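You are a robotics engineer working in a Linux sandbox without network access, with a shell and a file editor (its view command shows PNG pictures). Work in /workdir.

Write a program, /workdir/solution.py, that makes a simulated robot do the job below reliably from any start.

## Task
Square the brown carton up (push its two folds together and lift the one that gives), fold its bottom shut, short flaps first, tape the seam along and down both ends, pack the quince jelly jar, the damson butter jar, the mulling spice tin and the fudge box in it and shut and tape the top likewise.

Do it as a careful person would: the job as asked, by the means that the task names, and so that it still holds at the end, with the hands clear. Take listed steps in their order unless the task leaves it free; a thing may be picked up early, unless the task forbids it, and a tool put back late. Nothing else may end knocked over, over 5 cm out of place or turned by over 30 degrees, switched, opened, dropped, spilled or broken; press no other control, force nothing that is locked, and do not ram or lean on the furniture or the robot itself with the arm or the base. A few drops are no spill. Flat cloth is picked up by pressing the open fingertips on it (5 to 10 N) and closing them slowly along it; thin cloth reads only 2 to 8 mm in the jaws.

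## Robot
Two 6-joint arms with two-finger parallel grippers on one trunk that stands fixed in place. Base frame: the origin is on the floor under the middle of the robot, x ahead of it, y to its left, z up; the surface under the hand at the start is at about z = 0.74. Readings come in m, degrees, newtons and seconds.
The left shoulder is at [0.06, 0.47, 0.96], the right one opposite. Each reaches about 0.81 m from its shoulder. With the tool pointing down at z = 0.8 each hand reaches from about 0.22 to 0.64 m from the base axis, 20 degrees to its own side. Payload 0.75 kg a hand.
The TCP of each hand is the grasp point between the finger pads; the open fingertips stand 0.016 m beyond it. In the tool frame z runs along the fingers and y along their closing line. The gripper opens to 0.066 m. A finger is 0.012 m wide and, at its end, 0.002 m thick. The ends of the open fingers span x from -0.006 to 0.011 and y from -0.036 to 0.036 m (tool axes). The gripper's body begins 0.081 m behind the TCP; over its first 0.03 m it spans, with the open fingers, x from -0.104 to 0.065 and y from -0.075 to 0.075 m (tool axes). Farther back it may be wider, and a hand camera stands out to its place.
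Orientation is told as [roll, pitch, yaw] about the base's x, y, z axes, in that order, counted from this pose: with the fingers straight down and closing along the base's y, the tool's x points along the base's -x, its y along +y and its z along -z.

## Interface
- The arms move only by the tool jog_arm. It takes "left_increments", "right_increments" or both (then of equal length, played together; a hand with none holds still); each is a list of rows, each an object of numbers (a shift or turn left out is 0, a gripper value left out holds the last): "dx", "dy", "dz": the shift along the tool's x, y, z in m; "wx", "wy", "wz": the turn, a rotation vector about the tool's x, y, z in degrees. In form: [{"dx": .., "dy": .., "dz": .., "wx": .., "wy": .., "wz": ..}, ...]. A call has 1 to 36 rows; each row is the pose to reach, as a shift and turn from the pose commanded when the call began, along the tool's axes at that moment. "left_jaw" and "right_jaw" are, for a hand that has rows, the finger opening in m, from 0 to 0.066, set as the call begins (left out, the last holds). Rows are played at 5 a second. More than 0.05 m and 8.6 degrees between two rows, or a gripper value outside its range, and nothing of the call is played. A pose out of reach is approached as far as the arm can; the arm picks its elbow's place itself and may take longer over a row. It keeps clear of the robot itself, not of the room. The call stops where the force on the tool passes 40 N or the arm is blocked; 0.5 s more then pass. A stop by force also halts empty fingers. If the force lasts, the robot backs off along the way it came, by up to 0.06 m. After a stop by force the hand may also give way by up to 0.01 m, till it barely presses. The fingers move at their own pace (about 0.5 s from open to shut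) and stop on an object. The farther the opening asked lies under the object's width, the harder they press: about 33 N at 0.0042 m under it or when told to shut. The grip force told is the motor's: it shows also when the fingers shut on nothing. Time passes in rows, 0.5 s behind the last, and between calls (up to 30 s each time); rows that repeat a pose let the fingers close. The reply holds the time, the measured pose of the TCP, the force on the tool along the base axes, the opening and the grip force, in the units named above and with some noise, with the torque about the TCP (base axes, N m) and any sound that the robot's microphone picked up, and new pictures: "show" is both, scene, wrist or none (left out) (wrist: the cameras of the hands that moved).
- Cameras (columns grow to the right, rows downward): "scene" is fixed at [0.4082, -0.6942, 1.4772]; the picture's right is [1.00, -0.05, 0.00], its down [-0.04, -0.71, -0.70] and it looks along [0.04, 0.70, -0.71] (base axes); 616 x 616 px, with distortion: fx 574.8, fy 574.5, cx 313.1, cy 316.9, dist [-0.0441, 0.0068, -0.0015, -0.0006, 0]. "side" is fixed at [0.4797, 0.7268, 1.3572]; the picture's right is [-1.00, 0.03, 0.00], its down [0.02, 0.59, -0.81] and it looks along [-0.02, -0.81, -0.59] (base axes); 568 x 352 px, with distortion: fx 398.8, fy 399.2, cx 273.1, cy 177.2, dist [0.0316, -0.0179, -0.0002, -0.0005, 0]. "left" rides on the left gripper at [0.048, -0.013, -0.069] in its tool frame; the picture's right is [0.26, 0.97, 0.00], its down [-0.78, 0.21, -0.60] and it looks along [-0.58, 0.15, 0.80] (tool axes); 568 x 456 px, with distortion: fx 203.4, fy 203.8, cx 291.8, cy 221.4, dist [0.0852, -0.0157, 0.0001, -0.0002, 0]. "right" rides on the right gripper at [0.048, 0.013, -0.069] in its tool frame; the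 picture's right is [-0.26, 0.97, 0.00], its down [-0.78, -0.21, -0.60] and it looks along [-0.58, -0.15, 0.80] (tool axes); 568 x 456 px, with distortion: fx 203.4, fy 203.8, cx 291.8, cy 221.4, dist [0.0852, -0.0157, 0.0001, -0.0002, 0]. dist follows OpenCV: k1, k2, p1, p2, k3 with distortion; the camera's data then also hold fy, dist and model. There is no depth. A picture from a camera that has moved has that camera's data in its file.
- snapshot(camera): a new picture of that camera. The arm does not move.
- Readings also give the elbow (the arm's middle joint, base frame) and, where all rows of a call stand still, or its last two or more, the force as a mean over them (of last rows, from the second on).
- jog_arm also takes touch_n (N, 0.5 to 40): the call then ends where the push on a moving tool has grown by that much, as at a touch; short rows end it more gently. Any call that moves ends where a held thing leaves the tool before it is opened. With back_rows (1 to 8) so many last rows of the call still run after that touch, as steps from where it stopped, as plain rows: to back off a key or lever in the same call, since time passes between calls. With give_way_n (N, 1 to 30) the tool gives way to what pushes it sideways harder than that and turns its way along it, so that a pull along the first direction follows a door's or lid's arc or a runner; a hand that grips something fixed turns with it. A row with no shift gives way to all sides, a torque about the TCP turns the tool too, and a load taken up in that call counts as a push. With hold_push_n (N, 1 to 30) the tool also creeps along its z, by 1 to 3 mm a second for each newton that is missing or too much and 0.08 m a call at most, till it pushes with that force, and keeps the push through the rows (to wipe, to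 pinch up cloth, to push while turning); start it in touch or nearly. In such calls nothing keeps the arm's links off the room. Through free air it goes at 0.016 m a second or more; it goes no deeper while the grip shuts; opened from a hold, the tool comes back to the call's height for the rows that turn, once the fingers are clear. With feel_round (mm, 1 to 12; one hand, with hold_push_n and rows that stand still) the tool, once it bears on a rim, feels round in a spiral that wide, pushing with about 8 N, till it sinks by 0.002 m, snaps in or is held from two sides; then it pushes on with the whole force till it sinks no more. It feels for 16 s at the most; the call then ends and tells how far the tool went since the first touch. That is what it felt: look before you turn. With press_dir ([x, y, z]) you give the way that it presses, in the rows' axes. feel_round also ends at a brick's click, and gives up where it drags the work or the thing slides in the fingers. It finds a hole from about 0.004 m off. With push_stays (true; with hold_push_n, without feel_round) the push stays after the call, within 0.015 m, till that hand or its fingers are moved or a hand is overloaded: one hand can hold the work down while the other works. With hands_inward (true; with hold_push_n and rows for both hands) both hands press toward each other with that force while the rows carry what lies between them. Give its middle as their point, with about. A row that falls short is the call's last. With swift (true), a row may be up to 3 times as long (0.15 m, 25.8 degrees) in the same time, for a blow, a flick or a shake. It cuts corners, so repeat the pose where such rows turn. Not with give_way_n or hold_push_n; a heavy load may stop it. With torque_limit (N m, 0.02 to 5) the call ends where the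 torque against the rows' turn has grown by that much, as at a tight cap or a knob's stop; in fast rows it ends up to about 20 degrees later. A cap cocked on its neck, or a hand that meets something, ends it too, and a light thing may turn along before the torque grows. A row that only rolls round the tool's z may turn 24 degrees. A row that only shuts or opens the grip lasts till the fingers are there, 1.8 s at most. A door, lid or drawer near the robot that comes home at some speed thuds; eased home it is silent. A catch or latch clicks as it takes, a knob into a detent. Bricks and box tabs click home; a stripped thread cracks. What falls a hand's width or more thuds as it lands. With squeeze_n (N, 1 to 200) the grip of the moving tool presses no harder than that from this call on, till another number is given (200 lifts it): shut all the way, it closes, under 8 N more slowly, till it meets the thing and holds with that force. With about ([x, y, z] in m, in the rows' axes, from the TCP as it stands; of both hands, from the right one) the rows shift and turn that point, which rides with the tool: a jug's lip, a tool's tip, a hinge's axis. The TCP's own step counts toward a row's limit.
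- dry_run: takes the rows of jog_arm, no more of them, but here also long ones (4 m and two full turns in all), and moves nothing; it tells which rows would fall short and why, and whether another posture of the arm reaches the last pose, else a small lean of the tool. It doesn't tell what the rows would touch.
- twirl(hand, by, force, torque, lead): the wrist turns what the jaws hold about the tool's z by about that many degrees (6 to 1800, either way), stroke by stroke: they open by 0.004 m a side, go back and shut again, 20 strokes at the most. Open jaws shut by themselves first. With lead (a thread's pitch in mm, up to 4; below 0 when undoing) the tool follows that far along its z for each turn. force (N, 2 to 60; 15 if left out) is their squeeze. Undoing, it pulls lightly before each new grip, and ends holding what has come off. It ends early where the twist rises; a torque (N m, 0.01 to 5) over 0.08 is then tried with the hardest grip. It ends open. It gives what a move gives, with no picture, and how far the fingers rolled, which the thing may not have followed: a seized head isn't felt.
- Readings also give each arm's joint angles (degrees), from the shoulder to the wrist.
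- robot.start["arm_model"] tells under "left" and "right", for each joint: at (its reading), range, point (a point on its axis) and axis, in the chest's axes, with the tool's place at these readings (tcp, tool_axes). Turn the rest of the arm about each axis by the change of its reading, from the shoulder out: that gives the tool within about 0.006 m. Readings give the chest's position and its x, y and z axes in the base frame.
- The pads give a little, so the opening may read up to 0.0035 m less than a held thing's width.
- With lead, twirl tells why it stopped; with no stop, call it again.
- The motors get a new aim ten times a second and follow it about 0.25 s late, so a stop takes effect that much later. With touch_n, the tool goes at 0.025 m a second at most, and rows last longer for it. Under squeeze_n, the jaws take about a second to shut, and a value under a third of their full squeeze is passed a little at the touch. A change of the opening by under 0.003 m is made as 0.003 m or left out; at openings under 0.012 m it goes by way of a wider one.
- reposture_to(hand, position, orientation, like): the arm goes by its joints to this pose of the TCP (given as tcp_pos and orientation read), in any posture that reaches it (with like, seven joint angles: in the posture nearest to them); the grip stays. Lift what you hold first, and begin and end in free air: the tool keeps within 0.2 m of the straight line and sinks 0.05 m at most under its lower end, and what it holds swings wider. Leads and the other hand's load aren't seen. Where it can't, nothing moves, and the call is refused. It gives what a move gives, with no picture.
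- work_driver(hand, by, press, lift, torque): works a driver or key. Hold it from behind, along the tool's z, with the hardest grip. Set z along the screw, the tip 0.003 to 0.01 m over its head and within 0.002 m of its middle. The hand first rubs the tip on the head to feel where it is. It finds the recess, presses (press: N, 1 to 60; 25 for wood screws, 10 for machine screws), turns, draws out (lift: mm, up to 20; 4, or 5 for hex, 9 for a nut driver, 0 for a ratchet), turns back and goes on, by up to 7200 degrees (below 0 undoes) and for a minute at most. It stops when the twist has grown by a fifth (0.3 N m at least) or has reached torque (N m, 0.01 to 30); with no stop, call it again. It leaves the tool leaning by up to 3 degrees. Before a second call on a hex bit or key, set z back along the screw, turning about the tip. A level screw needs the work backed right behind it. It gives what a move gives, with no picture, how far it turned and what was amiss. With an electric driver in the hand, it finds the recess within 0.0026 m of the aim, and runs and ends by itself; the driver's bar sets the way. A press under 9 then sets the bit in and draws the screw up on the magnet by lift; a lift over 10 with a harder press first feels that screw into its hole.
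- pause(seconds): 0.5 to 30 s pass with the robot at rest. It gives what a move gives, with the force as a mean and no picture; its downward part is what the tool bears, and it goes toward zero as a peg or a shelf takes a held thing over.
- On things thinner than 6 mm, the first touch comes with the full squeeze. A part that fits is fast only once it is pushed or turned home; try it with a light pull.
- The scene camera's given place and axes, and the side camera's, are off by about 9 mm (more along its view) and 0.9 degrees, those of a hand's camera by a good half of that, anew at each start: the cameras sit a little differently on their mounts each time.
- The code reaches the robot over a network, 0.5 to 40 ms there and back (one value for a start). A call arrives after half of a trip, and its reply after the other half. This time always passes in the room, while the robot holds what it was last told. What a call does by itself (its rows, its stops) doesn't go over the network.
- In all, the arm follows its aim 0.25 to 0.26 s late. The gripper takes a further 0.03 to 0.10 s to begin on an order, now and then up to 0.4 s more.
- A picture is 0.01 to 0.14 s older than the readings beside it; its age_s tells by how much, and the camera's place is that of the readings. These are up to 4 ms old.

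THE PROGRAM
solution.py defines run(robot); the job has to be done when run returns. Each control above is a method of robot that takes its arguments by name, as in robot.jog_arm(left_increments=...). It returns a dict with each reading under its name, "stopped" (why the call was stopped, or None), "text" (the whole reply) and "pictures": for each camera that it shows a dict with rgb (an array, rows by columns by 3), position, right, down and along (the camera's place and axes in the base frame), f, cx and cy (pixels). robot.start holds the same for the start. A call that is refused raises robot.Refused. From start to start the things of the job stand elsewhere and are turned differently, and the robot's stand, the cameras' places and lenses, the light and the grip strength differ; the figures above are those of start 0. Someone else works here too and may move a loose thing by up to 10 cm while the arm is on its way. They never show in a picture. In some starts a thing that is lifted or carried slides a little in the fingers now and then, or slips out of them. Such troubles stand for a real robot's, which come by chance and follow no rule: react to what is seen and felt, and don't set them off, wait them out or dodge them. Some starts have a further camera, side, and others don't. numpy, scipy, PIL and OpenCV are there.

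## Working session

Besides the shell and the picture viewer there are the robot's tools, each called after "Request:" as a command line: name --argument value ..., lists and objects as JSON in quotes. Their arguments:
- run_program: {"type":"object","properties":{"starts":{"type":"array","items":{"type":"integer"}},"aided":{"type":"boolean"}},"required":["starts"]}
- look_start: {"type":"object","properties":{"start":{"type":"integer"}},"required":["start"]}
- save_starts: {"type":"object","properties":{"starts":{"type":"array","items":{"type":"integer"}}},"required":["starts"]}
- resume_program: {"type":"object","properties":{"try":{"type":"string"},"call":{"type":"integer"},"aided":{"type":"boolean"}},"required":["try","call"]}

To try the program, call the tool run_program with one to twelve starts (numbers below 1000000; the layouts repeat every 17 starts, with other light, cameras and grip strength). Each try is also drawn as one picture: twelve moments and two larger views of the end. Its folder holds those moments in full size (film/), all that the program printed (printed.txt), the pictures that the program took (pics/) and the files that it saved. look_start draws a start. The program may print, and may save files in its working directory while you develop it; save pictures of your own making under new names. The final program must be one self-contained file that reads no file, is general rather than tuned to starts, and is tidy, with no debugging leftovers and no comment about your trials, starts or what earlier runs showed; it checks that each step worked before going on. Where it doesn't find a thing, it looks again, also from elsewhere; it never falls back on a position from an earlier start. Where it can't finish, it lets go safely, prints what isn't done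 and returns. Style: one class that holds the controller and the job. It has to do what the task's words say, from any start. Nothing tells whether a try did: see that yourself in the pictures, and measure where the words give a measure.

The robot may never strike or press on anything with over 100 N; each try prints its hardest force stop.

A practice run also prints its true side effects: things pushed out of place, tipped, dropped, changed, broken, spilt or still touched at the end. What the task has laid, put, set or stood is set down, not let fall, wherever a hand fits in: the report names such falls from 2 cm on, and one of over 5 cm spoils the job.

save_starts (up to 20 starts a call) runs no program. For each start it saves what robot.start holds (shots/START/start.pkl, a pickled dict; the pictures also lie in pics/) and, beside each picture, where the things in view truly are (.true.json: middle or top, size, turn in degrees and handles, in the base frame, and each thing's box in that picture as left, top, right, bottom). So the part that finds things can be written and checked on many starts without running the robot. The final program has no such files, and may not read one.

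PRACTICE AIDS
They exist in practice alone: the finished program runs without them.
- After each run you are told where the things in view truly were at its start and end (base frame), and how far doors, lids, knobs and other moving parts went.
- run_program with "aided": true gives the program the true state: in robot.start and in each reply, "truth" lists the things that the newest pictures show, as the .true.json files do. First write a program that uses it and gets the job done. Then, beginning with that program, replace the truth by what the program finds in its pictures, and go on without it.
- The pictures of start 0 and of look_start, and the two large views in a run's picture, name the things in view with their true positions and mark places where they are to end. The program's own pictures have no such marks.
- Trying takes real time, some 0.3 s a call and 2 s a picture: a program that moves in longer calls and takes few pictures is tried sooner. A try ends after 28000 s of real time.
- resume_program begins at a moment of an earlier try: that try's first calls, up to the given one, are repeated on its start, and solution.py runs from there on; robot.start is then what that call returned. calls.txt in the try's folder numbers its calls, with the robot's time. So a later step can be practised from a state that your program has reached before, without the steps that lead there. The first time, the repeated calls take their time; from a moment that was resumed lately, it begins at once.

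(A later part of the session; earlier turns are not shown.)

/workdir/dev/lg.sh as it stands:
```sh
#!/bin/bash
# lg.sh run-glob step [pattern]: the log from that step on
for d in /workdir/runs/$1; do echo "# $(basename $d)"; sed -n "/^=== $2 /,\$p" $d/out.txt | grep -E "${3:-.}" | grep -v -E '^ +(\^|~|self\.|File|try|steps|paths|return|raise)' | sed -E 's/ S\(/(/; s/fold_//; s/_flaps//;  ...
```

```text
truly, at the start (base frame, m): brown carton middle [0.42, -0.04, 0.742], turned -90.0 degrees; quince jelly jar middle [0.421, 0.304, 0.784], turned 176.0 degrees; brown carton inside top [0.375, -0.04, 0.818], turned -90.0 degrees; damson butter jar middle [0.333, 0.32, 0.784], turned 176.0 degrees; mulling spice tin middle [0.439, 0.402, 0.773], turned 162.0 degrees; fudge box middle [0.351, 0.418, 0.766], turned 173.0 degrees; brown carton left bottom flap middle [0.335, -0.005, 0.748], turned to 0.0 degrees (shut 90.0, open 0.0); brown carton front bottom flap middle [0.331, -0.04, 0.742], turned to 0.0 degrees (shut 90.0, open 0.0); brown carton left wall middle [0.42, -0.005, 0.748], turned to 2.0 degrees (shut 90.0, open 0.0); preserves board middle [0.386, 0.361, 0.744], turned 170.0 degrees; brown carton back bottom flap middle [0.331, -0.19, 0.751], turned to 0.0 degrees (shut 90.0, open 0.0); brown carton left top flap middle [0.505, -0.005, 0.748], turned to 0.0 degrees (shut 90.0, open 0.0); brown carton back wall middle [0.42, -0.19, 0.751], turned to 178.0 degrees (shut 90.0, open 0.0); brown carton front top flap middle [0.509, -0.04, 0.742], turned to 0.0 degrees (shut 90.0, open 0.0); brown carton right bottom flap middle [0.335, -0.225, 0.744], turned to -0.0 degrees (shut 90.0, open 0.0); brown carton right wall middle [0.42, -0.225, 0.744], turned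 to 2.0 degrees (shut 90.0, open 0.0)
truly, at the end (base frame, m): brown carton middle [0.304, -0.173, 0.866], turned 14.0 degrees; quince jelly jar middle [0.421, 0.304, 0.784], turned 176.0 degrees; brown carton inside top [0.286, -0.099, 0.911], turned 14.0 degrees; damson butter jar middle [0.333, 0.32, 0.784], turned 176.0 degrees; mulling spice tin middle [0.439, 0.402, 0.773], turned 162.0 degrees; fudge box middle [0.351, 0.418, 0.766], turned 173.0 degrees; brown carton back bottom flap middle [0.425, -0.075, 0.954], turned to -17.3 degrees (shut 90.0, open 0.0); brown carton back wall middle [0.427, -0.086, 0.866], turned to 159.8 degrees (shut 90.0, open 0.0); brown carton right bottom flap middle [0.47, -0.1, 0.951], turned to 9.6 degrees (shut 90.0, open 0.0); brown carton left bottom flap middle [0.258, -0.155, 0.951], turned to 1.4 degrees (shut 90.0, open 0.0); brown carton front bottom flap middle [0.304, -0.174, 0.955], turned to -1.3 degrees (shut 90.0, open 0.0); brown carton right wall middle [0.474, -0.106, 0.866], turned to 20.2 degrees (shut 90.0, open 0.0); brown carton left wall middle [0.257, -0.154, 0.866], turned to 20.2 degrees (shut 90.0, open 0.0); brown carton back top flap middle [0.428, -0.088, 0.778], turned to 2.3 degrees (shut 90.0, open 0.0); brown carton right top flap middle [0.474, -0.106, 0.782], turned to -0.9 degrees (shut 90.0, open 0.0); brown carton front top flap middle [0.304, -0.175, 0.778], turned to -1.6 degrees (shut 90.0, open 0.0)
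truly, parts that move: brown carton left bottom flap turns from 90 (shut) to 0 (open) degrees: 0 at the start, 0 to 2.1 on the way, 1.4 at the end; brown carton front bottom flap turns from 90 (shut) to 0 (open) degrees: 0 at the start, -1.3 to 0 on the way, -1.3 at the end; brown carton left wall turns from 90 (shut) to 0 (open) degrees: 2 at the start, 2 to 135 on the way, 20.2 at the end; brown carton back bottom flap turns from 90 (shut) to 0 (open) degrees: 0 at the start, -19.6 to 0.8 on the way, -17.3 at the end; brown carton left top flap turns from 90 (shut) to 0 (open) degrees: 0 at the start, -0.5 to 0 on the way, -0.5 at the end; brown carton back wall turns from 90 (shut) to 0 (open) degrees: 178 at the start, 45 to 178 on the way, 159.8 at the end; brown carton front top flap turns from 90 (shut) to 0 (open) degrees: 0 at the start, -1.6 to 0.8 on the way, -1.6 at the end; brown carton right bottom flap turns from 90 (shut) to 0 (open) degrees: -0 at the start, -0 to 9.6 on the way, 9.6 at the end

start 12: the program ran to its end; ended at 126 s after 129 calls; force stops 0; side effects: gift carton front bottom is still touched; gift carton left bottom is still touched; gift carton right bottom is still touched; picture: runs/057_start12/film.png
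truly, at the start (base frame, m): brown carton middle [0.37, -0.19, 0.742], turned -90.0 degrees; quince jelly jar middle [0.354, 0.142, 0.784], turned 107.0 degrees; brown carton inside top [0.325, -0.19, 0.818], turned -90.0 degrees; damson butter jar middle [0.336, 0.23, 0.784], turned 107.0 degrees; mulling spice tin middle [0.452, 0.161, 0.773], turned 93.0 degrees; fudge box middle [0.434, 0.25, 0.766], turned 104.0 degrees; brown carton left bottom flap middle [0.285, -0.155, 0.748], turned to 0.0 degrees (shut 90.0, open 0.0); brown carton left wall middle [0.37, -0.155, 0.748], turned to 2.0 degrees (shut 90.0, open 0.0); brown carton front bottom flap middle [0.281, -0.19, 0.742], turned to 0.0 degrees (shut 90.0, open 0.0); brown carton left top flap middle [0.455, -0.155, 0.748], turned to 0.0 degrees (shut 90.0, open 0.0); brown carton front top flap middle [0.459, -0.19, 0.742], turned to 0.0 degrees (shut 90.0, open 0.0); brown carton back bottom flap middle [0.281, -0.34, 0.751], turned to 0.0 degrees (shut 90.0, open 0.0); brown carton back wall middle [0.37, -0.34, 0.751], turned to 178.0 degrees (shut 90.0, open 0.0); preserves board middle [0.394, 0.196, 0.744], turned 101.0 degrees; brown carton back top flap middle [0.459, -0.34, 0.751], turned to 0.0 degrees (shut 90.0, open 0.0); carton leaflet middle [0.695, -0.234, 0.873], turned -98.0 degrees
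truly, at the end (base frame, m): brown carton middle [0.341, -0.19, 0.866], turned -26.0 degrees; quince jelly jar middle [0.354, 0.142, 0.784], turned 107.0 degrees; brown carton inside top [0.374, -0.121, 0.911], turned -26.0 degrees; damson butter jar middle [0.336, 0.23, 0.784], turned 107.0 degrees; mulling spice tin middle [0.452, 0.161, 0.773], turned 93.0 degrees; fudge box middle [0.434, 0.25, 0.766], turned 104.0 degrees; brown carton left bottom flap middle [0.309, -0.09, 0.905], turned to 102.1 degrees (shut 90.0, open 0.0); brown carton right bottom flap middle [0.444, -0.153, 0.906], turned to 100.4 degrees (shut 90.0, open 0.0); brown carton front bottom flap middle [0.34, -0.191, 0.955], turned to -2.4 degrees (shut 90.0, open 0.0); brown carton back wall middle [0.413, -0.054, 0.867], turned to 92.4 degrees (shut 90.0, open 0.0); brown carton back bottom flap middle [0.413, -0.055, 0.955], turned to 0.5 degrees (shut 90.0, open 0.0); brown carton left wall middle [0.277, -0.073, 0.867], turned to 87.6 degrees (shut 90.0, open 0.0); brown carton right wall middle [0.478, -0.171, 0.867], turned to 87.6 degrees (shut 90.0, open 0.0); brown carton front top flap middle [0.341, -0.188, 0.778], turned to 2.3 degrees (shut 90.0, open 0.0); brown carton back top flap middle [0.413, -0.055, 0.778], turned to 1.0 degrees (shut 90.0, open 0.0); brown carton left top flap middle [0.277, -0.073, 0.782], turned to 0.0 degrees (shut 90.0, open 0.0)
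truly, parts that move: brown carton left bottom flap turns from 90 (shut) to 0 (open) degrees: 0 at the start, 0 to 102.1 on the way, 102.1 at the end; brown carton left wall turns from 90 (shut) to 0 (open) degrees: 2 at the start, 2 to 135 on the way, 87.6 at the end; brown carton front bottom flap turns from 90 (shut) to 0 (open) degrees: 0 at the start, -3.5 to 0 on the way, -2.4 at the end; brown carton left top flap turns from 90 (shut) to 0 (open) degrees: 0 at the start, 0 to 0 on the way, 0 at the end; brown carton front top flap turns from 90 (shut) to 0 (open) degrees: 0 at the start, 0 to 2.3 on the way, 2.3 at the end; brown carton back bottom flap turns from 90 (shut) to 0 (open) degrees: 0 at the start, -4.1 to 0.6 on the way, 0.5 at the end; brown carton back wall turns from 90 (shut) to 0 (open) degrees: 178 at the start, 45 to 178 on the way, 92.4 at the end; brown carton back top flap turns from 90 (shut) to 0 (open) degrees: 0 at the start, 0 to 1.6 on the way, 1 at the end

start 14: the program ran to its end; ended at 104 s after 111 calls; force stops 0; side effects: gift carton left bottom is still touched; gift carton back bottom is still touched; picture: runs/057_start14/film.png
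truly, at the start (base frame, m): brown carton middle [0.47, -0.14, 0.742], turned -90.0 degrees; quince jelly jar middle [0.399, 0.205, 0.784], turned 94.0 degrees; brown carton inside top [0.425, -0.14, 0.818], turned -90.0 degrees; damson butter jar middle [0.402, 0.295, 0.784], turned 94.0 degrees; mulling spice tin middle [0.499, 0.203, 0.773], turned 80.0 degrees; fudge box middle [0.502, 0.293, 0.766], turned 91.0 degrees; preserves board middle [0.45, 0.249, 0.744], turned 88.0 degrees; brown carton left bottom flap middle [0.385, -0.105, 0.748], turned to 0.0 degrees (shut 90.0, open 0.0); brown carton front bottom flap middle [0.381, -0.14, 0.742], turned to 0.0 degrees (shut 90.0, open 0.0); brown carton left wall middle [0.47, -0.105, 0.748], turned to 2.0 degrees (shut 90.0, open 0.0); brown carton back bottom flap middle [0.381, -0.29, 0.751], turned to 0.0 degrees (shut 90.0, open 0.0); brown carton right bottom flap middle [0.385, -0.325, 0.744], turned to -0.0 degrees (shut 90.0, open 0.0); brown carton back wall middle [0.47, -0.29, 0.751], turned to 178.0 degrees (shut 90.0, open 0.0); brown carton left top flap middle [0.555, -0.105, 0.748], turned to 0.0 degrees (shut 90.0, open 0.0); brown carton front top flap middle [0.559, -0.14, 0.742], turned to 0.0 degrees (shut 90.0, open 0.0); brown carton right wall middle [0.47, -0.325, 0.744], turned to 2.0 degrees (shut 90.0, open 0.0)
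truly, at the end (base frame, m): brown carton middle [0.425, -0.201, 0.873], turned -11.0 degrees; quince jelly jar middle [0.399, 0.205, 0.784], turned 94.0 degrees; brown carton inside top [0.436, -0.125, 0.917], turned -11.0 degrees; damson butter jar middle [0.402, 0.295, 0.784], turned 94.0 degrees; mulling spice tin middle [0.499, 0.203, 0.773], turned 80.0 degrees; fudge box middle [0.502, 0.293, 0.766], turned 91.0 degrees; brown carton left bottom flap middle [0.34, -0.107, 0.951], turned to 1.9 degrees (shut 90.0, open 0.0); brown carton left wall middle [0.344, -0.109, 0.866], turned to 78.6 degrees (shut 90.0, open 0.0); brown carton front bottom flap middle [0.419, -0.199, 0.962], turned to 0.0 degrees (shut 90.0, open 0.0); brown carton back bottom flap middle [0.476, -0.055, 0.962], turned to -2.1 degrees (shut 90.0, open 0.0); brown carton back wall middle [0.482, -0.058, 0.873], turned to 101.4 degrees (shut 90.0, open 0.0); brown carton left top flap middle [0.349, -0.111, 0.781], turned to -0.0 degrees (shut 90.0, open 0.0); brown carton right bottom flap middle [0.544, -0.143, 0.962], turned to 22.3 degrees (shut 90.0, open 0.0); brown carton front top flap middle [0.431, -0.203, 0.785], turned to -0.0 degrees (shut 90.0, open 0.0); brown carton back top flap middle [0.487, -0.062, 0.785], turned to 1.4 degrees (shut 90.0, open 0.0); brown carton right wall middle [0.563, -0.15, 0.881], turned to 78.6 degrees (shut 90.0, open 0.0)
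truly, parts that move: brown carton left bottom flap turns from 90 (shut) to 0 (open) degrees: 0 at the start, -5.5 to 1.9 on the way, 1.9 at the end; brown carton front bottom flap turns from 90 (shut) to 0 (open) degrees: 0 at the start, 0 to 0 on the way, 0 at the end; brown carton left wall turns from 90 (shut) to 0 (open) degrees: 2 at the start, 2 to 135 on the way, 78.6 at the end; brown carton back bottom flap turns from 90 (shut) to 0 (open) degrees: 0 at the start, -2.3 to 0 on the way, -2.1 at the end; brown carton right bottom flap turns from 90 (shut) to 0 (open) degrees: -0 at the start, -0 to 22.4 on the way, 22.3 at the end; brown carton back wall turns from 90 (shut) to 0 (open) degrees: 178 at the start, 45 to 178 on the way, 101.4 at the end; brown carton left top flap turns from 90 (shut) to 0 (open) degrees: 0 at the start, 0 to 0 on the way, -0 at the end; brown carton front top flap turns from 90 (shut) to 0 (open) degrees: 0 at the start, -0.3 to 2.9 on the way, -0 at the end

start 15: the program ran to its end; ended at 95 s after 99 calls; force stops 0; side effects: gift carton back bottom is still touched; gift carton front bottom is still touched; picture: runs/057_start15/film.png
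truly, at the start (base frame, m): brown carton middle [0.37, -0.09, 0.742], turned -90.0 degrees; quince jelly jar middle [0.442, 0.271, 0.784], turned 91.0 degrees; brown carton inside top [0.325, -0.09, 0.818], turned -90.0 degrees; damson butter jar middle [0.45, 0.36, 0.784], turned 91.0 degrees; mulling spice tin middle [0.542, 0.262, 0.773], turned 77.0 degrees; fudge box middle [0.55, 0.351, 0.766], turned 88.0 degrees; brown carton left bottom flap middle [0.285, -0.055, 0.748], turned to 0.0 degrees (shut 90.0, open 0.0); brown carton front bottom flap middle [0.281, -0.09, 0.742], turned to 0.0 degrees (shut 90.0, open 0.0); preserves board middle [0.496, 0.311, 0.744], turned 85.0 degrees; brown carton left wall middle [0.37, -0.055, 0.748], turned to 2.0 degrees (shut 90.0, open 0.0); brown carton left top flap middle [0.455, -0.055, 0.748], turned to 0.0 degrees (shut 90.0, open 0.0); brown carton back bottom flap middle [0.281, -0.24, 0.751], turned to 0.0 degrees (shut 90.0, open 0.0); brown carton front top flap middle [0.459, -0.09, 0.742], turned to 0.0 degrees (shut 90.0, open 0.0); brown carton back wall middle [0.37, -0.24, 0.751], turned to 178.0 degrees (shut 90.0, open 0.0); brown carton right bottom flap middle [0.285, -0.275, 0.744], turned to -0.0 degrees (shut 90.0, open 0.0); brown carton right wall middle [0.37, -0.275, 0.744], turned to 2.0 degrees (shut 90.0, open 0.0)
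truly, at the end (base frame, m): brown carton middle [0.363, -0.191, 0.866], turned 55.0 degrees; quince jelly jar middle [0.442, 0.271, 0.784], turned 91.0 degrees; brown carton inside top [0.3, -0.147, 0.911], turned 55.0 degrees; damson butter jar middle [0.45, 0.36, 0.784], turned 91.0 degrees; mulling spice tin middle [0.542, 0.262, 0.773], turned 77.0 degrees; fudge box middle [0.55, 0.351, 0.766], turned 88.0 degrees; brown carton front bottom flap middle [0.363, -0.191, 0.955], turned to 0.0 degrees (shut 90.0, open 0.0); brown carton back bottom flap middle [0.358, -0.038, 0.955], turned to -3.9 degrees (shut 90.0, open 0.0); brown carton back wall middle [0.36, -0.039, 0.866], turned to 145.4 degrees (shut 90.0, open 0.0); brown carton left bottom flap middle [0.298, -0.205, 0.951], turned to 1.4 degrees (shut 90.0, open 0.0); brown carton left wall middle [0.297, -0.205, 0.866], turned to 34.6 degrees (shut 90.0, open 0.0); brown carton right bottom flap middle [0.425, -0.025, 0.951], turned to 1.3 degrees (shut 90.0, open 0.0); brown carton right wall middle [0.426, -0.025, 0.866], turned to 34.6 degrees (shut 90.0, open 0.0); brown carton front top flap middle [0.363, -0.191, 0.778], turned to 0.1 degrees (shut 90.0, open 0.0); brown carton back top flap middle [0.36, -0.039, 0.778], turned to -0.2 degrees (shut 90.0, open 0.0); brown carton left top flap middle [0.297, -0.205, 0.782], turned to 0.1 degrees (shut 90.0, open 0.0)
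truly, parts that move: brown carton left bottom flap turns from 90 (shut) to 0 (open) degrees: 0 at the start, 0 to 1.4 on the way, 1.4 at the end; brown carton front bottom flap turns from 90 (shut) to 0 (open) degrees: 0 at the start, 0 to 0.5 on the way, 0 at the end; brown carton left wall turns from 90 (shut) to 0 (open) degrees: 2 at the start, 2 to 119 on the way, 34.6 at the end; brown carton left top flap turns from 90 (shut) to 0 (open) degrees: 0 at the start, -0.1 to 0.1 on the way, 0.1 at the end; brown carton back bottom flap turns from 90 (shut) to 0 (open) degrees: 0 at the start, -4.1 to 1.2 on the way, -3.9 at the end; brown carton front top flap turns from 90 (shut) to 0 (open) degrees: 0 at the start, 0 to 0.8 on the way, 0.1 at the end; brown carton back wall turns from 90 (shut) to 0 (open) degrees: 178 at the start, 61 to 178 on the way, 145.4 at the end; brown carton right bottom flap turns from 90 (shut) to 0 (open) degrees: -0 at the start, -0 to 1.3 on the way, 1.3 at the end
```

```bash
cd /workdir/runs; for d in $(ls -d 05[7-9]* 06*); do echo "$d: $(grep '^===' $d/out.txt | tail -2 | cut -c1-60 | tr '\n' ' ') $(tail -2 $d/out.txt | grep Error)"; done
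```

```text
057_start0: === 14 fold the top shut call=334 t=392.1 W=1486 === FAILED   File "solution.py", line 502, in shut_flaps  RuntimeError: the left arm was blocked
057_start1: === 14 fold the top shut call=343 t=386.1 W=1522 === FAILED   File "solution.py", line 502, in shut_flaps  RuntimeError: the left arm was blocked
057_start10: === 2 stand it bottom up call=59 t=53.6 W=185 === FAILED recent call last):  RuntimeError: the right arm was blocked
057_start11: === 3 fold the bottom shut call=84 t=88.3 W=323 === FAILED Traceback (most recent call last):  RuntimeError: the left flap is not in the jaws
057_start12: === 3 fold the bottom shut call=110 t=112.9 W=404 === FAILED Traceback (most recent call last):  RuntimeError: the left flap is not in the jaws
057_start14: === 3 fold the bottom shut call=92 t=91.8 W=314 === FAILED Traceback (most recent call last):  RuntimeError: the left flap is not in the jaws
057_start15: === 3 fold the bottom shut call=82 t=85.2 W=293 === FAILED  ~~~~~~~~~~~~~~~~~~~~^^  RuntimeError: a place is out of the left arm's reach
057_start2: === 14 fold the top shut call=354 t=396.4 W=1592 === FAILED   File "solution.py", line 502, in shut_flaps  RuntimeError: the left arm was blocked
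057_start4: === 1 square the carton up call=12 t=6.4 W=22 === FAILED Traceback (most recent call last):  RuntimeError: the carton does not open
057_start5: === 3 fold the bottom shut call=92 t=93.4 W=312 === FAILED  File "solution.py", line 502, in shut_flaps  RuntimeError: the right arm was blocked
057_start6: === 3 fold the bottom shut call=83 t=86.5 W=301 === FAILED Traceback (most recent call last):  RuntimeError: the right arm was blocked
057_start7: === 14 fold the top shut call=323 t=366.7 W=1436 === FAILED   File "solution.py", line 502, in shut_flaps  RuntimeError: the left arm was blockedls: cannot access '06*': No such file or directory
```

```bash
cd /workdir; for s in 0 1 2 7 5 6 11 12 14 15 10; do W=150 dev/lg.sh "057_start$s" 2 | sed -n '1,/^=== [34] /p' | grep -E "^#|stand_up:(46[0-9]|47[0-9]|48[0-9]|49[0-9])|see|STOP" | sed -E 's/ F0 L[-0-9]+ N[-0-9]+ R[-0-9]+//' | awk 'NR==1|| /see/ || /:4(7[0-9]|8[0-9]|9[0-9])/' | cut -c1-120 | head -0; done; grep -n "def stand_up" -A42 solution.py | cut -c1-60 | grep -n "self.move\|self.take\|self.feel\|release" | cut -c1-70; W=150 dev/lg.sh "057_start11" 2 | head -40
```

```text
7:467-        self.move(right=roof(-0.15, 50, 0.1), right_jaw=
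9:469-        self.move(right=roof(-0.145, 56, 0.012))
10:470-        self.move(right=[roof(-0.1, 60, 0.012), roof(-0.
11:471-        self.take('right', 'carton', 0.001, 0.008)
12:472-        self.move(right=raised(self.goal['right'], 0.98 
20:480-        self.move(right=[(vec(0.45, -0.17, 0.99), aim(pi
23:483-        self.move(right=hanging(180 + self.turn, -0.003)
24:484-        self.feel({'right': vec(0, 0, -0.005)}, 10)
25:485-        self.move(right=raised(self.pose('right'), -0.00
29:489-        self.move(left=[(self.at(-0.2, -0.035, 0.07), ax
31:491-        self.move(left=(self.at(-0.092, -0.035, 0.015), 
32:492-        self.move(left=(self.at(-0.135, -0.035, 0.015), 
33:493-        self.move(left=[(self.at(-0.16, -0.035, 0.015), 
34:494-        self.release('right', 0.05)
36:496-        self.move(right=[(self.at(0, 0.07, 0.04), lean(s
# 057_start11
=== 2 stand it bottom up call=60 W=185
[61] stand_up:467 C(426,-39,742) y-89 t0 th78 |r e=[0 -1 0] F=[0 4 5] w=66
[66] stand_up:469 C(426,-39,742) y-89 t0 th78 |r e=[0 1 1] F=[0 4 4] w=66
[67] stand_up:470 C(453,-37,742) y-88 t0 th77 |r e=[-1 0 0] F=[-3 -12 6] w=66
[68] stand_up:471 C(441,-35,757) y-89 t5 th77 |r e=[0 0 -1] F=[-2 -7 2] w=2
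[69] stand_up:472 C(440,-40,828) y-89 t6 th77 |r e=[0 -1 -6] F=[-2 -3 -9] w=2
[70] stand_up:480(344,-92,874) A-23 t82 sk21 F0 L-10 N0 R0 |l e=[0 0 -1] F=[3 12 -3] w=0 |r e=[-1 1 0] F=[4 5 6] w=2
[71] stand_up:483(342,-97,866) A-23 t90 sk23 F0 L-4 N0 R0 |r e=[0 2 5] F=[-1 -2 7] w=3
[72] stand_up:484(342,-97,867) A-23 t90 sk23 F0 L-4 N0 R0 |r e=[0 2 7] F=[7 9 14] w=4
[73] stand_up:484(342,-96,868) A-23 t91 sk23 F0 L-4 N0 R0 |r e=[1 4 12] F=[11 15 20] w=4
[74] stand_up:485(344,-93,867) A-23 t89 sk22 F0 L-3 N0 R0 |r e=[0 2 6] F=[-1 -2 -3] w=3
 see(344,-93,867) A-23 t89 sk22 F0 L-3 N0 R0 
[79] stand_up:489(348,-96,867) A-23 t89 sk20 F0 L-3 N0 R0 |l e=[-3 2 0] F=[-2 17 0] w=0
[80] stand_up:491(387,-114,866) A-23 t89 sk-13 F0 L-3 N0 R0 |l e=[-5 1 0] F=[-5 19 0] w=0
[81] stand_up:492(386,-114,866) A-22 t89 sk-11 F0 L-3 N0 R0 |l e=[0 1 -4] F=[1 -20 -4] w=0
[82] stand_up:493(386,-114,866) A-22 t89 sk-11 F0 L-3 N0 R0 |l e=[0 1 -5] F=[0 -11 -4] w=40
[83] stand_up:494(386,-114,866) A-18 t90 sk-1 F0 L-5 N0 R0 |r e=[1 4 8] F=[11 14 4] w=50
[84] stand_up:496(386,-114,866) A-18 t90 sk-1 F0 L-5 N0 R0 |r e=[0 1 0] F=[14 14 4] w=50
=== 3 fold the bottom shut call=84 W=323
 see(386,-114,866) A-18 t90 sk-1 F0 L-5 N0 R0 
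[89] short:518(386,-114,866) A-18 t90 sk-1 F0 L-5 N0 R0 |l e=[0 1 -1] F=[0 16 -2] w=40 |r e=[-1 0 0] F=[-18 -14 -10] w=66
[90] short:520(386,-114,866) A-18 t90 sk-1 F0 L-5 N0 R0 |l e=[0 1 0] F=[-2 18 0] w=40 |r e=[1 0 1] F=[4 3 7] w=66
[91] short:522(366,-132,866) A14 t90 sk70 F10 L-20 N2 R-1 |l e=[-4 -5 16] F=[-4 -3 14] w=40 |r e=[8 -3 14] F=[8 1 22] w=66
[92] short:524(366,-130,866) A14 t90 sk69 F10 L-18 N1 R-1 |l e=[0 -1 -4] F=[0 -19 -2] w=40
[93] twist_left_flap:535(366,-130,866) A14 t90 sk69 F10 L-18 N1 R-1 |l e=[-1 -1 -3] F=[-1 -13 -6] w=50
 see(366,-130,866) A14 t90 sk69 F10 L-18 N1 R-1 
[98] twist_left_flap:538(366,-130,866) A14 t90 sk69 F10 L-17 N1 R-1 |l e=[-1 0 -4] F=[-1 -29 -6] w=50
[99] twist_left_flap:539(366,-130,866) A14 t90 sk69 F10 L-17 N1 R-1 |l e=[0 0 -3] F=[0 -22 -5] w=0
=== FAILED Traceback (most recent call last):
RuntimeError: the left flap is not in the jaws
```

```bash
cd /workdir; for s in 0 1 2 7 5 6 12 14 15; do W=135 dev/lg.sh "057_start$s" 2 | sed -n '1,/^=== 4 /p' | grep -E "^#|stand_up:(467|471|480|485|491|493|496)|short:52[024]|twist_left_flap:(539|540)|STOP|right_flap:55[78]|hold_seam:57[36]" | sed -E 's/\[[0-9]+\] //; s/stand_up/su/; s/twist_left_flap/tw/; s/ \|[lr] e=\[[^]]*\] F=\[[^]]*\] w=[0-9]+//g' | paste -sd'|' | sed 's/|/ | /g'; done
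```

```text
# 057_start0 | su:467 C(428,-147,742) y-92 t0 th65 | su:471 C(426,-157,749) y-90 t4 th70 | su:480(369,-102,913) A-22 t89 sk14 F0 L0 N0 R0 | su:485(371,-98,866) A-23 t90 sk14 F0 L0 N0 R0 | su:491(399,-112,866) A-22 t90 sk-9 F0 L0 N1 R0 | su:493(399,-112,866) A-22 t90 sk-9 F0 L0 N1 R0 | su:496(396,-110,866) A-21 t90 sk-4 F0 L0 N1 R0 | short:520(396,-110,866) A-21 t90 sk-4 F0 L0 N1 R0 | short:522(397,-113,866) A-22 t90 sk1 F101 L0 N101 R-4 | short:524(397,-113,866) A-22 t90 sk1 F101 L0 N104 R-4 | tw:539(397,-117,866) A-21 t90 sk2 F102 L3 N104 R-3 | tw:540(400,-122,866) A-20 t90 sk3 F102 L57 N104 R-3 | right_flap:557(399,-120,866) A-19 t90 sk2 F90 L72 N90 R90 | hold_seam:573(398,-124,866) A-19 t90 sk2 F90 L90 N90 R90 | hold_seam:576(398,-122,866) A-19 t90 sk2 F90 L90 N90 R90
# 057_start1 | su:467 C(419,-158,742) y-89 t0 th80 | su:471 C(410,-154,751) y-87 t4 th80 | su:480(367,-106,901) A-22 t89 sk11 F0 L1 N0 R0 | su:485(367,-102,866) A-21 t90 sk13 F0 L1 N0 R0 | su:491(401,-114,866) A-21 t90 sk-14 F0 L1 N0 R0 | su:493(382,-110,866) A-21 t90 sk1 F0 L1 N0 R0 | su:496(381,-110,866) A-21 t90 sk2 F0 L1 N0 R0 | short:520(381,-110,866) A-21 t90 sk2 F0 L1 N0 R0 | short:522(384,-114,866) A-20 t90 sk3 F98 L-2 N105 R-2 | short:524(384,-114,866) A-20 t90 sk3 F94 L-2 N110 R-2 | tw:539(384,-113,866) A-21 t90 sk2 F94 L-1 N110 R-2 | tw:540(386,-108,866) A-19 t89 sk1 F95 L61 N113 R-4 | right_flap:557(397,-96,866) A-17 t90 sk1 F89 L72 N89 R80 | hold_seam:573(396,-99,866) A-17 t90 sk0 F90 L90 N90 R90 | hold_seam:576(396,-99,866) A-17 t90 sk0 F90 L90 N90 R90
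# 057_start2 | su:467 C(429,-189,742) y-92 t0 th83 | su:471 C(429,-184,753) y-90 t4 th82 | su:480(380,-107,903) A-23 t91 sk10 F0 L1 N0 R0 | su:485(382,-108,867) A-22 t90 sk10 F0 L1 N0 R0 | su:491(412,-118,867) A-21 t90 sk-13 F0 L1 N0 R0 | su:493(390,-112,867) A-21 t90 sk4 F0 L1 N0 R0 | su:496(390,-112,866) A-21 t90 sk4 F0 L1 N0 R0 | short:520(390,-112,866) A-21 t90 sk4 F0 L1 N0 R0 | short:522(396,-120,866) A-22 t90 sk2 F97 L-2 N105 R-3 | short:524(396,-120,866) A-22 t90 sk2 F96 L-2 N108 R-3 | tw:539(396,-118,866) A-23 t90 sk2 F96 L-3 N109 R-4 | tw:540(396,-118,866) A-22 t90 sk2 F95 L68 N110 R-4 | right_flap:557(404,-112,866) A-21 t90 sk1 F90 L70 N90 R90 | hold_seam:573(402,-115,866) A-21 t90 sk1 F90 L90 N90 R90 | hold_seam:576(403,-114,866) A-21 t90 sk1 F90 L90 N90 R90
# 057_start7 | su:467 C(423,-80,742) y-93 t0 th81 | su:471 C(423,-71,756) y-94 t5 th80 | su:480(397,-109,890) A-25 t88 sk13 F0 L-2 N0 R0 | su:485(392,-106,866) A-24 t90 sk12 F0 L0 N0 R0 | su:491(422,-118,866) A-23 t90 sk-11 F0 L0 N1 R0 | su:493(422,-118,866) A-23 t90 sk-11 F0 L0 N1 R0 | su:496(421,-118,866) A-21 t90 sk-4 F0 L0 N1 R0 | short:520(421,-118,866) A-21 t90 sk-4 F0 L0 N1 R0 | short:522(420,-120,866) A-22 t90 sk1 F105 L0 N93 R-3 | short:524(420,-120,866) A-21 t90 sk2 F107 L0 N99 R-2 | tw:539(420,-122,866) A-21 t90 sk2 F108 L5 N99 R-2 | tw:540(418,-118,866) A-19 t90 sk2 F111 L59 N99 R-3 | right_flap:557(430,-108,866) A-16 t90 sk-1 F90 L70 N90 R90 | hold_seam:573(428,-112,866) A-16 t90 sk-1 F90 L89 N90 R90 | hold_seam:576(430,-110,866) A-16 t90 sk-1 F90 L89 N90 R90
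# 057_start5 | su:467 C(433,-129,742) y-92 t0 th83 | su:471 C(434,-128,746) y-93 t3 th81 | su:480(335,-94,903) A-23 t88 sk13 F0 L0 N0 R0 | su:485(334,-87,866) A-24 t90 sk18 F0 L1 N0 R0 | su:491(366,-104,866) A-24 t90 sk-10 F0 L1 N0 R0 | su:493(366,-104,866) A-24 t90 sk-10 F0 L1 N0 R0 | su:496(349,-98,866) A-24 t90 sk4 F0 L1 N0 R0 | short:520(349,-98,866) A-24 t90 sk4 F0 L1 N0 R0 | short:522(340,-150,867) A0 t90 sk31 F47 L-30 N2 R-1 STOP stopped in ro
# 057_start6 | su:467 C(397,-157,742) y-86 t0 th66 | su:471 C(393,-167,747) y-82 t3 th71 | su:480(359,-104,907) A-23 t89 sk15 F0 L1 N0 R0 | su:485(358,-100,867) A-22 t90 sk15 F0 L2 N0 R0 | su:491(388,-114,867) A-22 t90 sk-10 F0 L2 N1 R0 | su:493(388,-114,867) A-22 t90 sk-10 F0 L2 N1 R0 | su:496(387,-112,866) A-18 t90 sk0 F0 L1 N1 R0 | short:520(387,-112,866) A-18 t90 sk0 F0 L1 N1 R0 | short:522(391,-118,866) A-18 t90 sk2 F101 L1 N102 R-3 | short:524(390,-118,866) A-18 t90 sk1 F100 L1 N106 R-3 | tw:539(391,-122,866) A-17 t90 sk2 F100 L6 N106 R-1 | tw:540(393,-123,866) A-15 t90 sk3 F101 L57 N108 R-2
# 057_start12 | su:467 C(402,-197,742) y-82 t0 th78 | su:471 C(414,-191,757) y-82 t5 th78 | su:480(346,-102,887) A-25 t87 sk14 F0 L-4 N0 R0 | su:485(346,-101,867) A-25 t90 sk15 F0 L-3 N0 R0 | su:491(373,-116,867) A-24 t90 sk-7 F0 L-3 N0 R0 | su:493(372,-115,866) A-24 t90 sk-6 F0 L-3 N0 R0 | su:496(374,-114,866) A-22 t90 sk-1 F0 L-3 N0 R0 | short:520(374,-114,866) A-22 t90 sk-1 F0 L-3 N0 R0 | short:522(375,-116,866) A-23 t90 sk2 F103 L-3 N97 R-4 | short:524(376,-118,866) A-23 t90 sk3 F101 L-3 N101 R-3 | tw:539(377,-122,866) A-26 t90 sk2 F100 L0 N102 R-2
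# 057_start14 | su:467 C(432,-140,742) y-93 t0 th80 | su:471 C(427,-140,745) y-93 t2 th79 | su:480(378,-96,904) A-20 t86 sk12 F0 L-1 N0 R0 | su:485(376,-96,866) A-19 t90 sk14 F0 L-1 N0 R0 | su:491(406,-108,866) A-18 t90 sk-10 F0 L-1 N0 R0 | su:493(406,-108,866) A-18 t90 sk-10 F0 L-1 N0 R0 | su:496(408,-107,866) A-16 t90 sk-3 F0 L-1 N0 R0 | short:520(408,-107,866) A-16 t90 sk-3 F0 L-1 N0 R0 | short:522(454,-130,867) A-10 t90 sk6 F22 L-1 N-6 R0 | short:524(454,-130,868) A-10 t90 sk6 F22 L-1 N-4 R0 | tw:539(454,-130,873) A-11 t91 sk11 F22 L-2 N2 R0
# 057_start15 | su:467 C(391,-89,742) y-85 t0 th57 | su:471 C(391,-97,748) y-84 t4 th59 | su:480(336,-87,910) A-23 t86 sk27 F0 L0 N0 R0 | su:485(336,-87,866) A-22 t90 sk28 F0 L1 N0 R0 | su:491(378,-112,866) A-21 t90 sk-8 F0 L1 N1 R0 | su:493(374,-110,867) A-21 t89 sk-5 F0 L1 N1 R0 | su:496(374,-110,866) A-15 t90 sk14 F0 L1 N1 R0 | short:520(374,-110,866) A-15 t90 sk14 F0 L1 N1 R0 | short:522(362,-116,866) A55 t90 sk54 F1 L-4 N1 R0 | short:524(362,-115,866) A55 t90 sk54 F1 L-4 N1 R0
```

```bash
cd /workdir; for s in 5 14 15 12; do W=170 dev/lg.sh "057_start$s" 3 | sed -n '1p;4,8p'; done; W=170 dev/lg.sh "057_start12" 3 | tail -4;  W=200 dev/lg.sh "057_start6" 3 | tail -8; W=200 dev/lg.sh "057_start0" 13; ls runs/057_start5/pics | tail -12; ls runs/057_start5/film; cat dev/mont.py
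```

```text
# 057_start5
[97] short:518(349,-98,866) A-24 t90 sk4 F0 L1 N0 R0 |l e=[0 1 -3] F=[-1 -18 1] w=40 |r e=[-1 0 0] F=[-15 -13 -9] w=66
[98] short:520(349,-98,866) A-24 t90 sk4 F0 L1 N0 R0 |l e=[1 1 0] F=[-2 15 0] w=40 |r e=[1 0 3] F=[3 2 6] w=66
[99] short:522(340,-150,867) A0 t90 sk31 F47 L-30 N2 R-1 |l e=[0 0 0] F=[0 6 -2] w=40 |r e=[0 0 0] F=[-5 -9 -3] w=66 STOP stopped in row 12 (right hand): the force on the
=== FAILED File "solution.py", line 502, in shut
 left=[near(angle) for angle in angles])
# 057_start14
[97] short:518(408,-107,866) A-16 t90 sk-3 F0 L-1 N0 R0 |l e=[-1 1 1] F=[-1 17 -2] w=40 |r e=[1 -1 0] F=[-21 -16 -10] w=66
[98] short:520(408,-107,866) A-16 t90 sk-3 F0 L-1 N0 R0 |l e=[-2 2 2] F=[-3 18 -1] w=40 |r e=[1 0 1] F=[4 2 7] w=66
[99] short:522(454,-130,867) A-10 t90 sk6 F22 L-1 N-6 R0 |l e=[-1 0 2] F=[-1 -4 5] w=40 |r e=[3 2 12] F=[4 2 17] w=65
[100] short:524(454,-130,868) A-10 t90 sk6 F22 L-1 N-4 R0 |l e=[-1 1 -1] F=[1 -20 -1] w=40
[101] twist_left_flap:535(453,-130,868) A-10 t90 sk7 F22 L-1 N-4 R0 |l e=[0 -2 -1] F=[1 -14 -6] w=50
# 057_start15
[87] short:518(374,-110,866) A-15 t90 sk14 F0 L1 N1 R0 |l e=[-2 0 0] F=[0 18 -2] w=40 |r e=[0 0 1] F=[-18 -13 -9] w=66
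[88] short:520(374,-110,866) A-15 t90 sk14 F0 L1 N1 R0 |l e=[-1 0 1] F=[-1 13 2] w=40 |r e=[0 0 2] F=[3 2 7] w=66
[89] short:522(362,-116,866) A55 t90 sk54 F1 L-4 N1 R0 |l e=[-4 -5 14] F=[-2 -4 11] w=40 |r e=[6 0 15] F=[7 4 24] w=65
[90] short:524(362,-115,866) A55 t90 sk54 F1 L-4 N1 R0 |l e=[0 0 -5] F=[0 -19 -2] w=40
[91] twist_left_flap:535(362,-115,866) A55 t90 sk54 F1 L-4 N1 R0 |l e=[0 1 -4] F=[-1 -15 -6] w=50
# 057_start12
[115] short:518(374,-114,866) A-22 t90 sk-1 F0 L-3 N0 R0 |l e=[0 -2 -1] F=[-2 14 -1] w=40 |r e=[1 1 1] F=[-15 -10 -9] w=66
[116] short:520(374,-114,866) A-22 t90 sk-1 F0 L-3 N0 R0 |l e=[-1 -2 -1] F=[-1 15 0] w=40 |r e=[0 1 2] F=[3 2 5] w=66
[117] short:522(375,-116,866) A-23 t90 sk2 F103 L-3 N97 R-4 |l e=[2 -2 8] F=[0 0 8] w=40 |r e=[3 1 7] F=[4 2 9] w=66
[118] short:524(376,-118,866) A-23 t90 sk3 F101 L-3 N101 R-3 |l e=[2 -1 -2] F=[0 -16 -3] w=40
[119] twist_left_flap:535(376,-118,866) A-23 t90 sk3 F101 L-3 N101 R-3 |l e=[-1 0 -2] F=[-1 -12 -5] w=50
[124] twist_left_flap:538(379,-122,866) A-26 t90 sk3 F100 L-1 N102 R-3 |l e=[-3 0 -1] F=[-6 15 3] w=50
[125] twist_left_flap:539(377,-122,866) A-26 t90 sk2 F100 L0 N102 R-2 |l e=[-1 -1 -1] F=[-2 10 2] w=0
=== FAILED Traceback (most recent call last):
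RuntimeError: the left flap is not in the jaws
 see(390,-118,866) A-18 t90 sk1 F100 L1 N107 R-3 
[97] twist_left_flap:538(390,-118,866) A-18 t90 sk1 F100 L1 N107 R-2 |l e=[-1 1 -1] F=[-3 13 3] w=50
[98] twist_left_flap:539(391,-122,866) A-17 t90 sk2 F100 L6 N106 R-1 |l e=[3 3 0] F=[-3 16 4] w=3
[99] twist_left_flap:540(393,-123,866) A-15 t90 sk3 F101 L57 N108 R-2 |l e=[8 7 14] F=[-2 27 12] w=6
[101] right_flap:552(390,-128,870) A-15 t89 sk3 F96 L57 N100 R-3 |l e=[2 0 16] F=[1 1 5] w=6
[101] right_flap:552(390,-128,870) A-15 t89 sk3 F96 L57 N100 R-3 |r e=[0 0 0] F=[-9 -8 -6] w=53
=== FAILED Traceback (most recent call last):
RuntimeError: the right arm was blocked
# 057_start0
=== 13 slide the carton call=319 W=1401
[320] slide_to_top_place:829(383,-27,792) A-1 t90 sk-2 F0 L-56 N0 R-55 |l e=[1 0 -1] F=[12 -7 4] w=63 |r e=[-2 -1 3] F=[-9 -12 -2] w=0
 see(383,-27,792) A-1 t90 sk-2 F0 L-56 N0 R-55 fud[62 -18 17]t0 spi[-4 -36 21]t0 qui[-6 33 32]t0 dam[-61 2 35]t0
[325] slide_to_top_place:831(388,-32,792) A-3 t90 sk-1 F0 L-56 N0 R-55 |r e=[-5 5 5] F=[2 6 6] w=0
[326] slide_to_top_place:833(410,-144,792) A-44 t90 sk-1 F-1 L-56 N0 R-55 |r e=[1 3 2] F=[10 12 -4] w=0
[327] slide_to_top_place:834(410,-144,792) A-44 t90 sk-1 F-1 L-56 N0 R-55 |r e=[-1 1 -1] F=[1 0 -7] w=0
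[328] raise_long:846(410,-144,792) A-44 t90 sk-1 F-1 L-56 N0 R-55 |l e=[3 1 -1] F=[-17 10 -1] w=20 |r e=[0 -1 -1] F=[10 1 -2] w=20
 see(410,-144,792) A-44 t90 sk-1 F-1 L-56 N0 R-55 fud[62 -18 17]t0 spi[-5 -36 21]t0 qui[-5 33 32]t0 dam[-60 2 35]t0
[333] raise_long:848(410,-144,792) A-44 t90 sk-1 F-1 L52 N0 R53 |l e=[10 6 3] F=[4 4 6] w=20 |r e=[-1 -1 1] F=[-11 -6 5] w=20
[334] raise_long:849(410,-144,792) A-44 t90 sk-1 F-1 L7 N0 R7 |l e=[-1 1 -4] F=[-22 15 -3] w=20 |r e=[-1 0 -1] F=[10 6 -4] w=20
=== 14 fold the top shut call=334 W=1486
 see(410,-144,792) A-44 t90 sk-1 F-1 L7 N0 R7 fud[62 -18 17]t0 spi[-5 -36 21]t0 qui[-5 33 32]t0 dam[-60 2 35]t0
[339] short:518(410,-144,792) A-44 t90 sk-1 F-1 L7 N0 R7 |l e=[2 -1 -2] F=[5 -15 -4] w=40 |r e=[-1 0 0] F=[-11 -8 -2] w=66
[340] short:520(410,-144,792) A-44 t90 sk-1 F-1 L7 N0 R7 |l e=[0 -1 0] F=[-5 13 4] w=40 |r e=[1 0 3] F=[2 0 4] w=66
[341] short:522(421,-155,792) A-49 t90 sk-1 F2 L7 N2 R7 |l e=[0 0 0] F=[5 -16 -4] w=40 |r e=[0 0 0] F=[-11 -8 -4] w=66 STOP stopped in row 6 (left hand): the force on the tool passed its limit at 40 N
=== FAILED File "solution.py", line 502, in shut
 left=[near(angle) for angle in angles])
RuntimeError: the left arm was blocked
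108_side.json
108_side.png
109_scene.json
109_scene.png
114_scene.json
114_scene.png
115_right.json
115_right.png
116_left.json
116_left.png
117_side.json
117_side.png
00_0s.png
01_6s.png
02_18s.png
03_21s.png
04_32s.png
05_43s.png
06_59s.png
07_68s.png
08_81s.png
09_87s.png
10_100s.png
11_100s.png
import sys,glob,os
from PIL import Image, ImageDraw
def mont(fs,out='/tmp/m.png',n=None,w=None):
    n=n or (1 if len(fs)==1 else 2 if len(fs)<=4 else 3 if len(fs)<=9 else 4)
    w=w or min(1500//n,900)
    ims=[Image.open(f).convert('RGB') for f in fs]
    ims=[im.resize((w,int(im.height*w/im.width)),Image.LANCZOS) for im in ims]
    rows=[ims[i:i+n] for i in range(0,len(ims),n)]
    M=Image.new('RGB',(w*n,sum(max(i.height for i in r) for r in rows))); y=0;k=0
    for r in rows:
        for j,im in enumerate(r):
            d=ImageDraw.Draw(im); d.rectangle((0,0,150,12),fill=0); d.text((2,0),os.path.basename(fs[k]),fill=(255,255,0)); k+=1
            M.paste(im,(j*w,y))
        y+=max(i.height for i in r)
    M.save(out)
if __name__=='__main__':
    a=sys.argv[1:]; n=w=None
    if a and a[0].startswith('n='): n=int(a.pop(0)[2:])
    if a and a[0].startswith('w='): w=int(a.pop(0)[2:])
    if not a or not a[0].endswith('.png'):
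        d=sorted(glob.glob('/workdir/runs/*'),key=os.path.getmtime)[-1]
        fs=[f for f in sorted(glob.glob(d+'/pics/*.png')) if not os.path.basename(f).startswith('000')]
        if a: fs=[f for f in fs if any(x in os.path.basename(f) for x in a)]
    else: fs=a
    print(len(fs)); fs and mont(fs,n=n,w=w)
```

```bash
cd /workdir/runs; python3 ../dev/mont.py n=4 w=380 057_start14/film/09*.png 057_start14/film/10*.png 057_start14/film/11*.png $(ls 057_start14/pics/*side.png | tail -1) 057_start5/film/09*.png 057_start5/film/10*.png $(ls 057_start5/pics/*side.png | tail -1) $(ls 057_start5/pics/*left.png | tail -1) $(ls 057_start6/pics/*.png | tail -4)
```

```text
12
```

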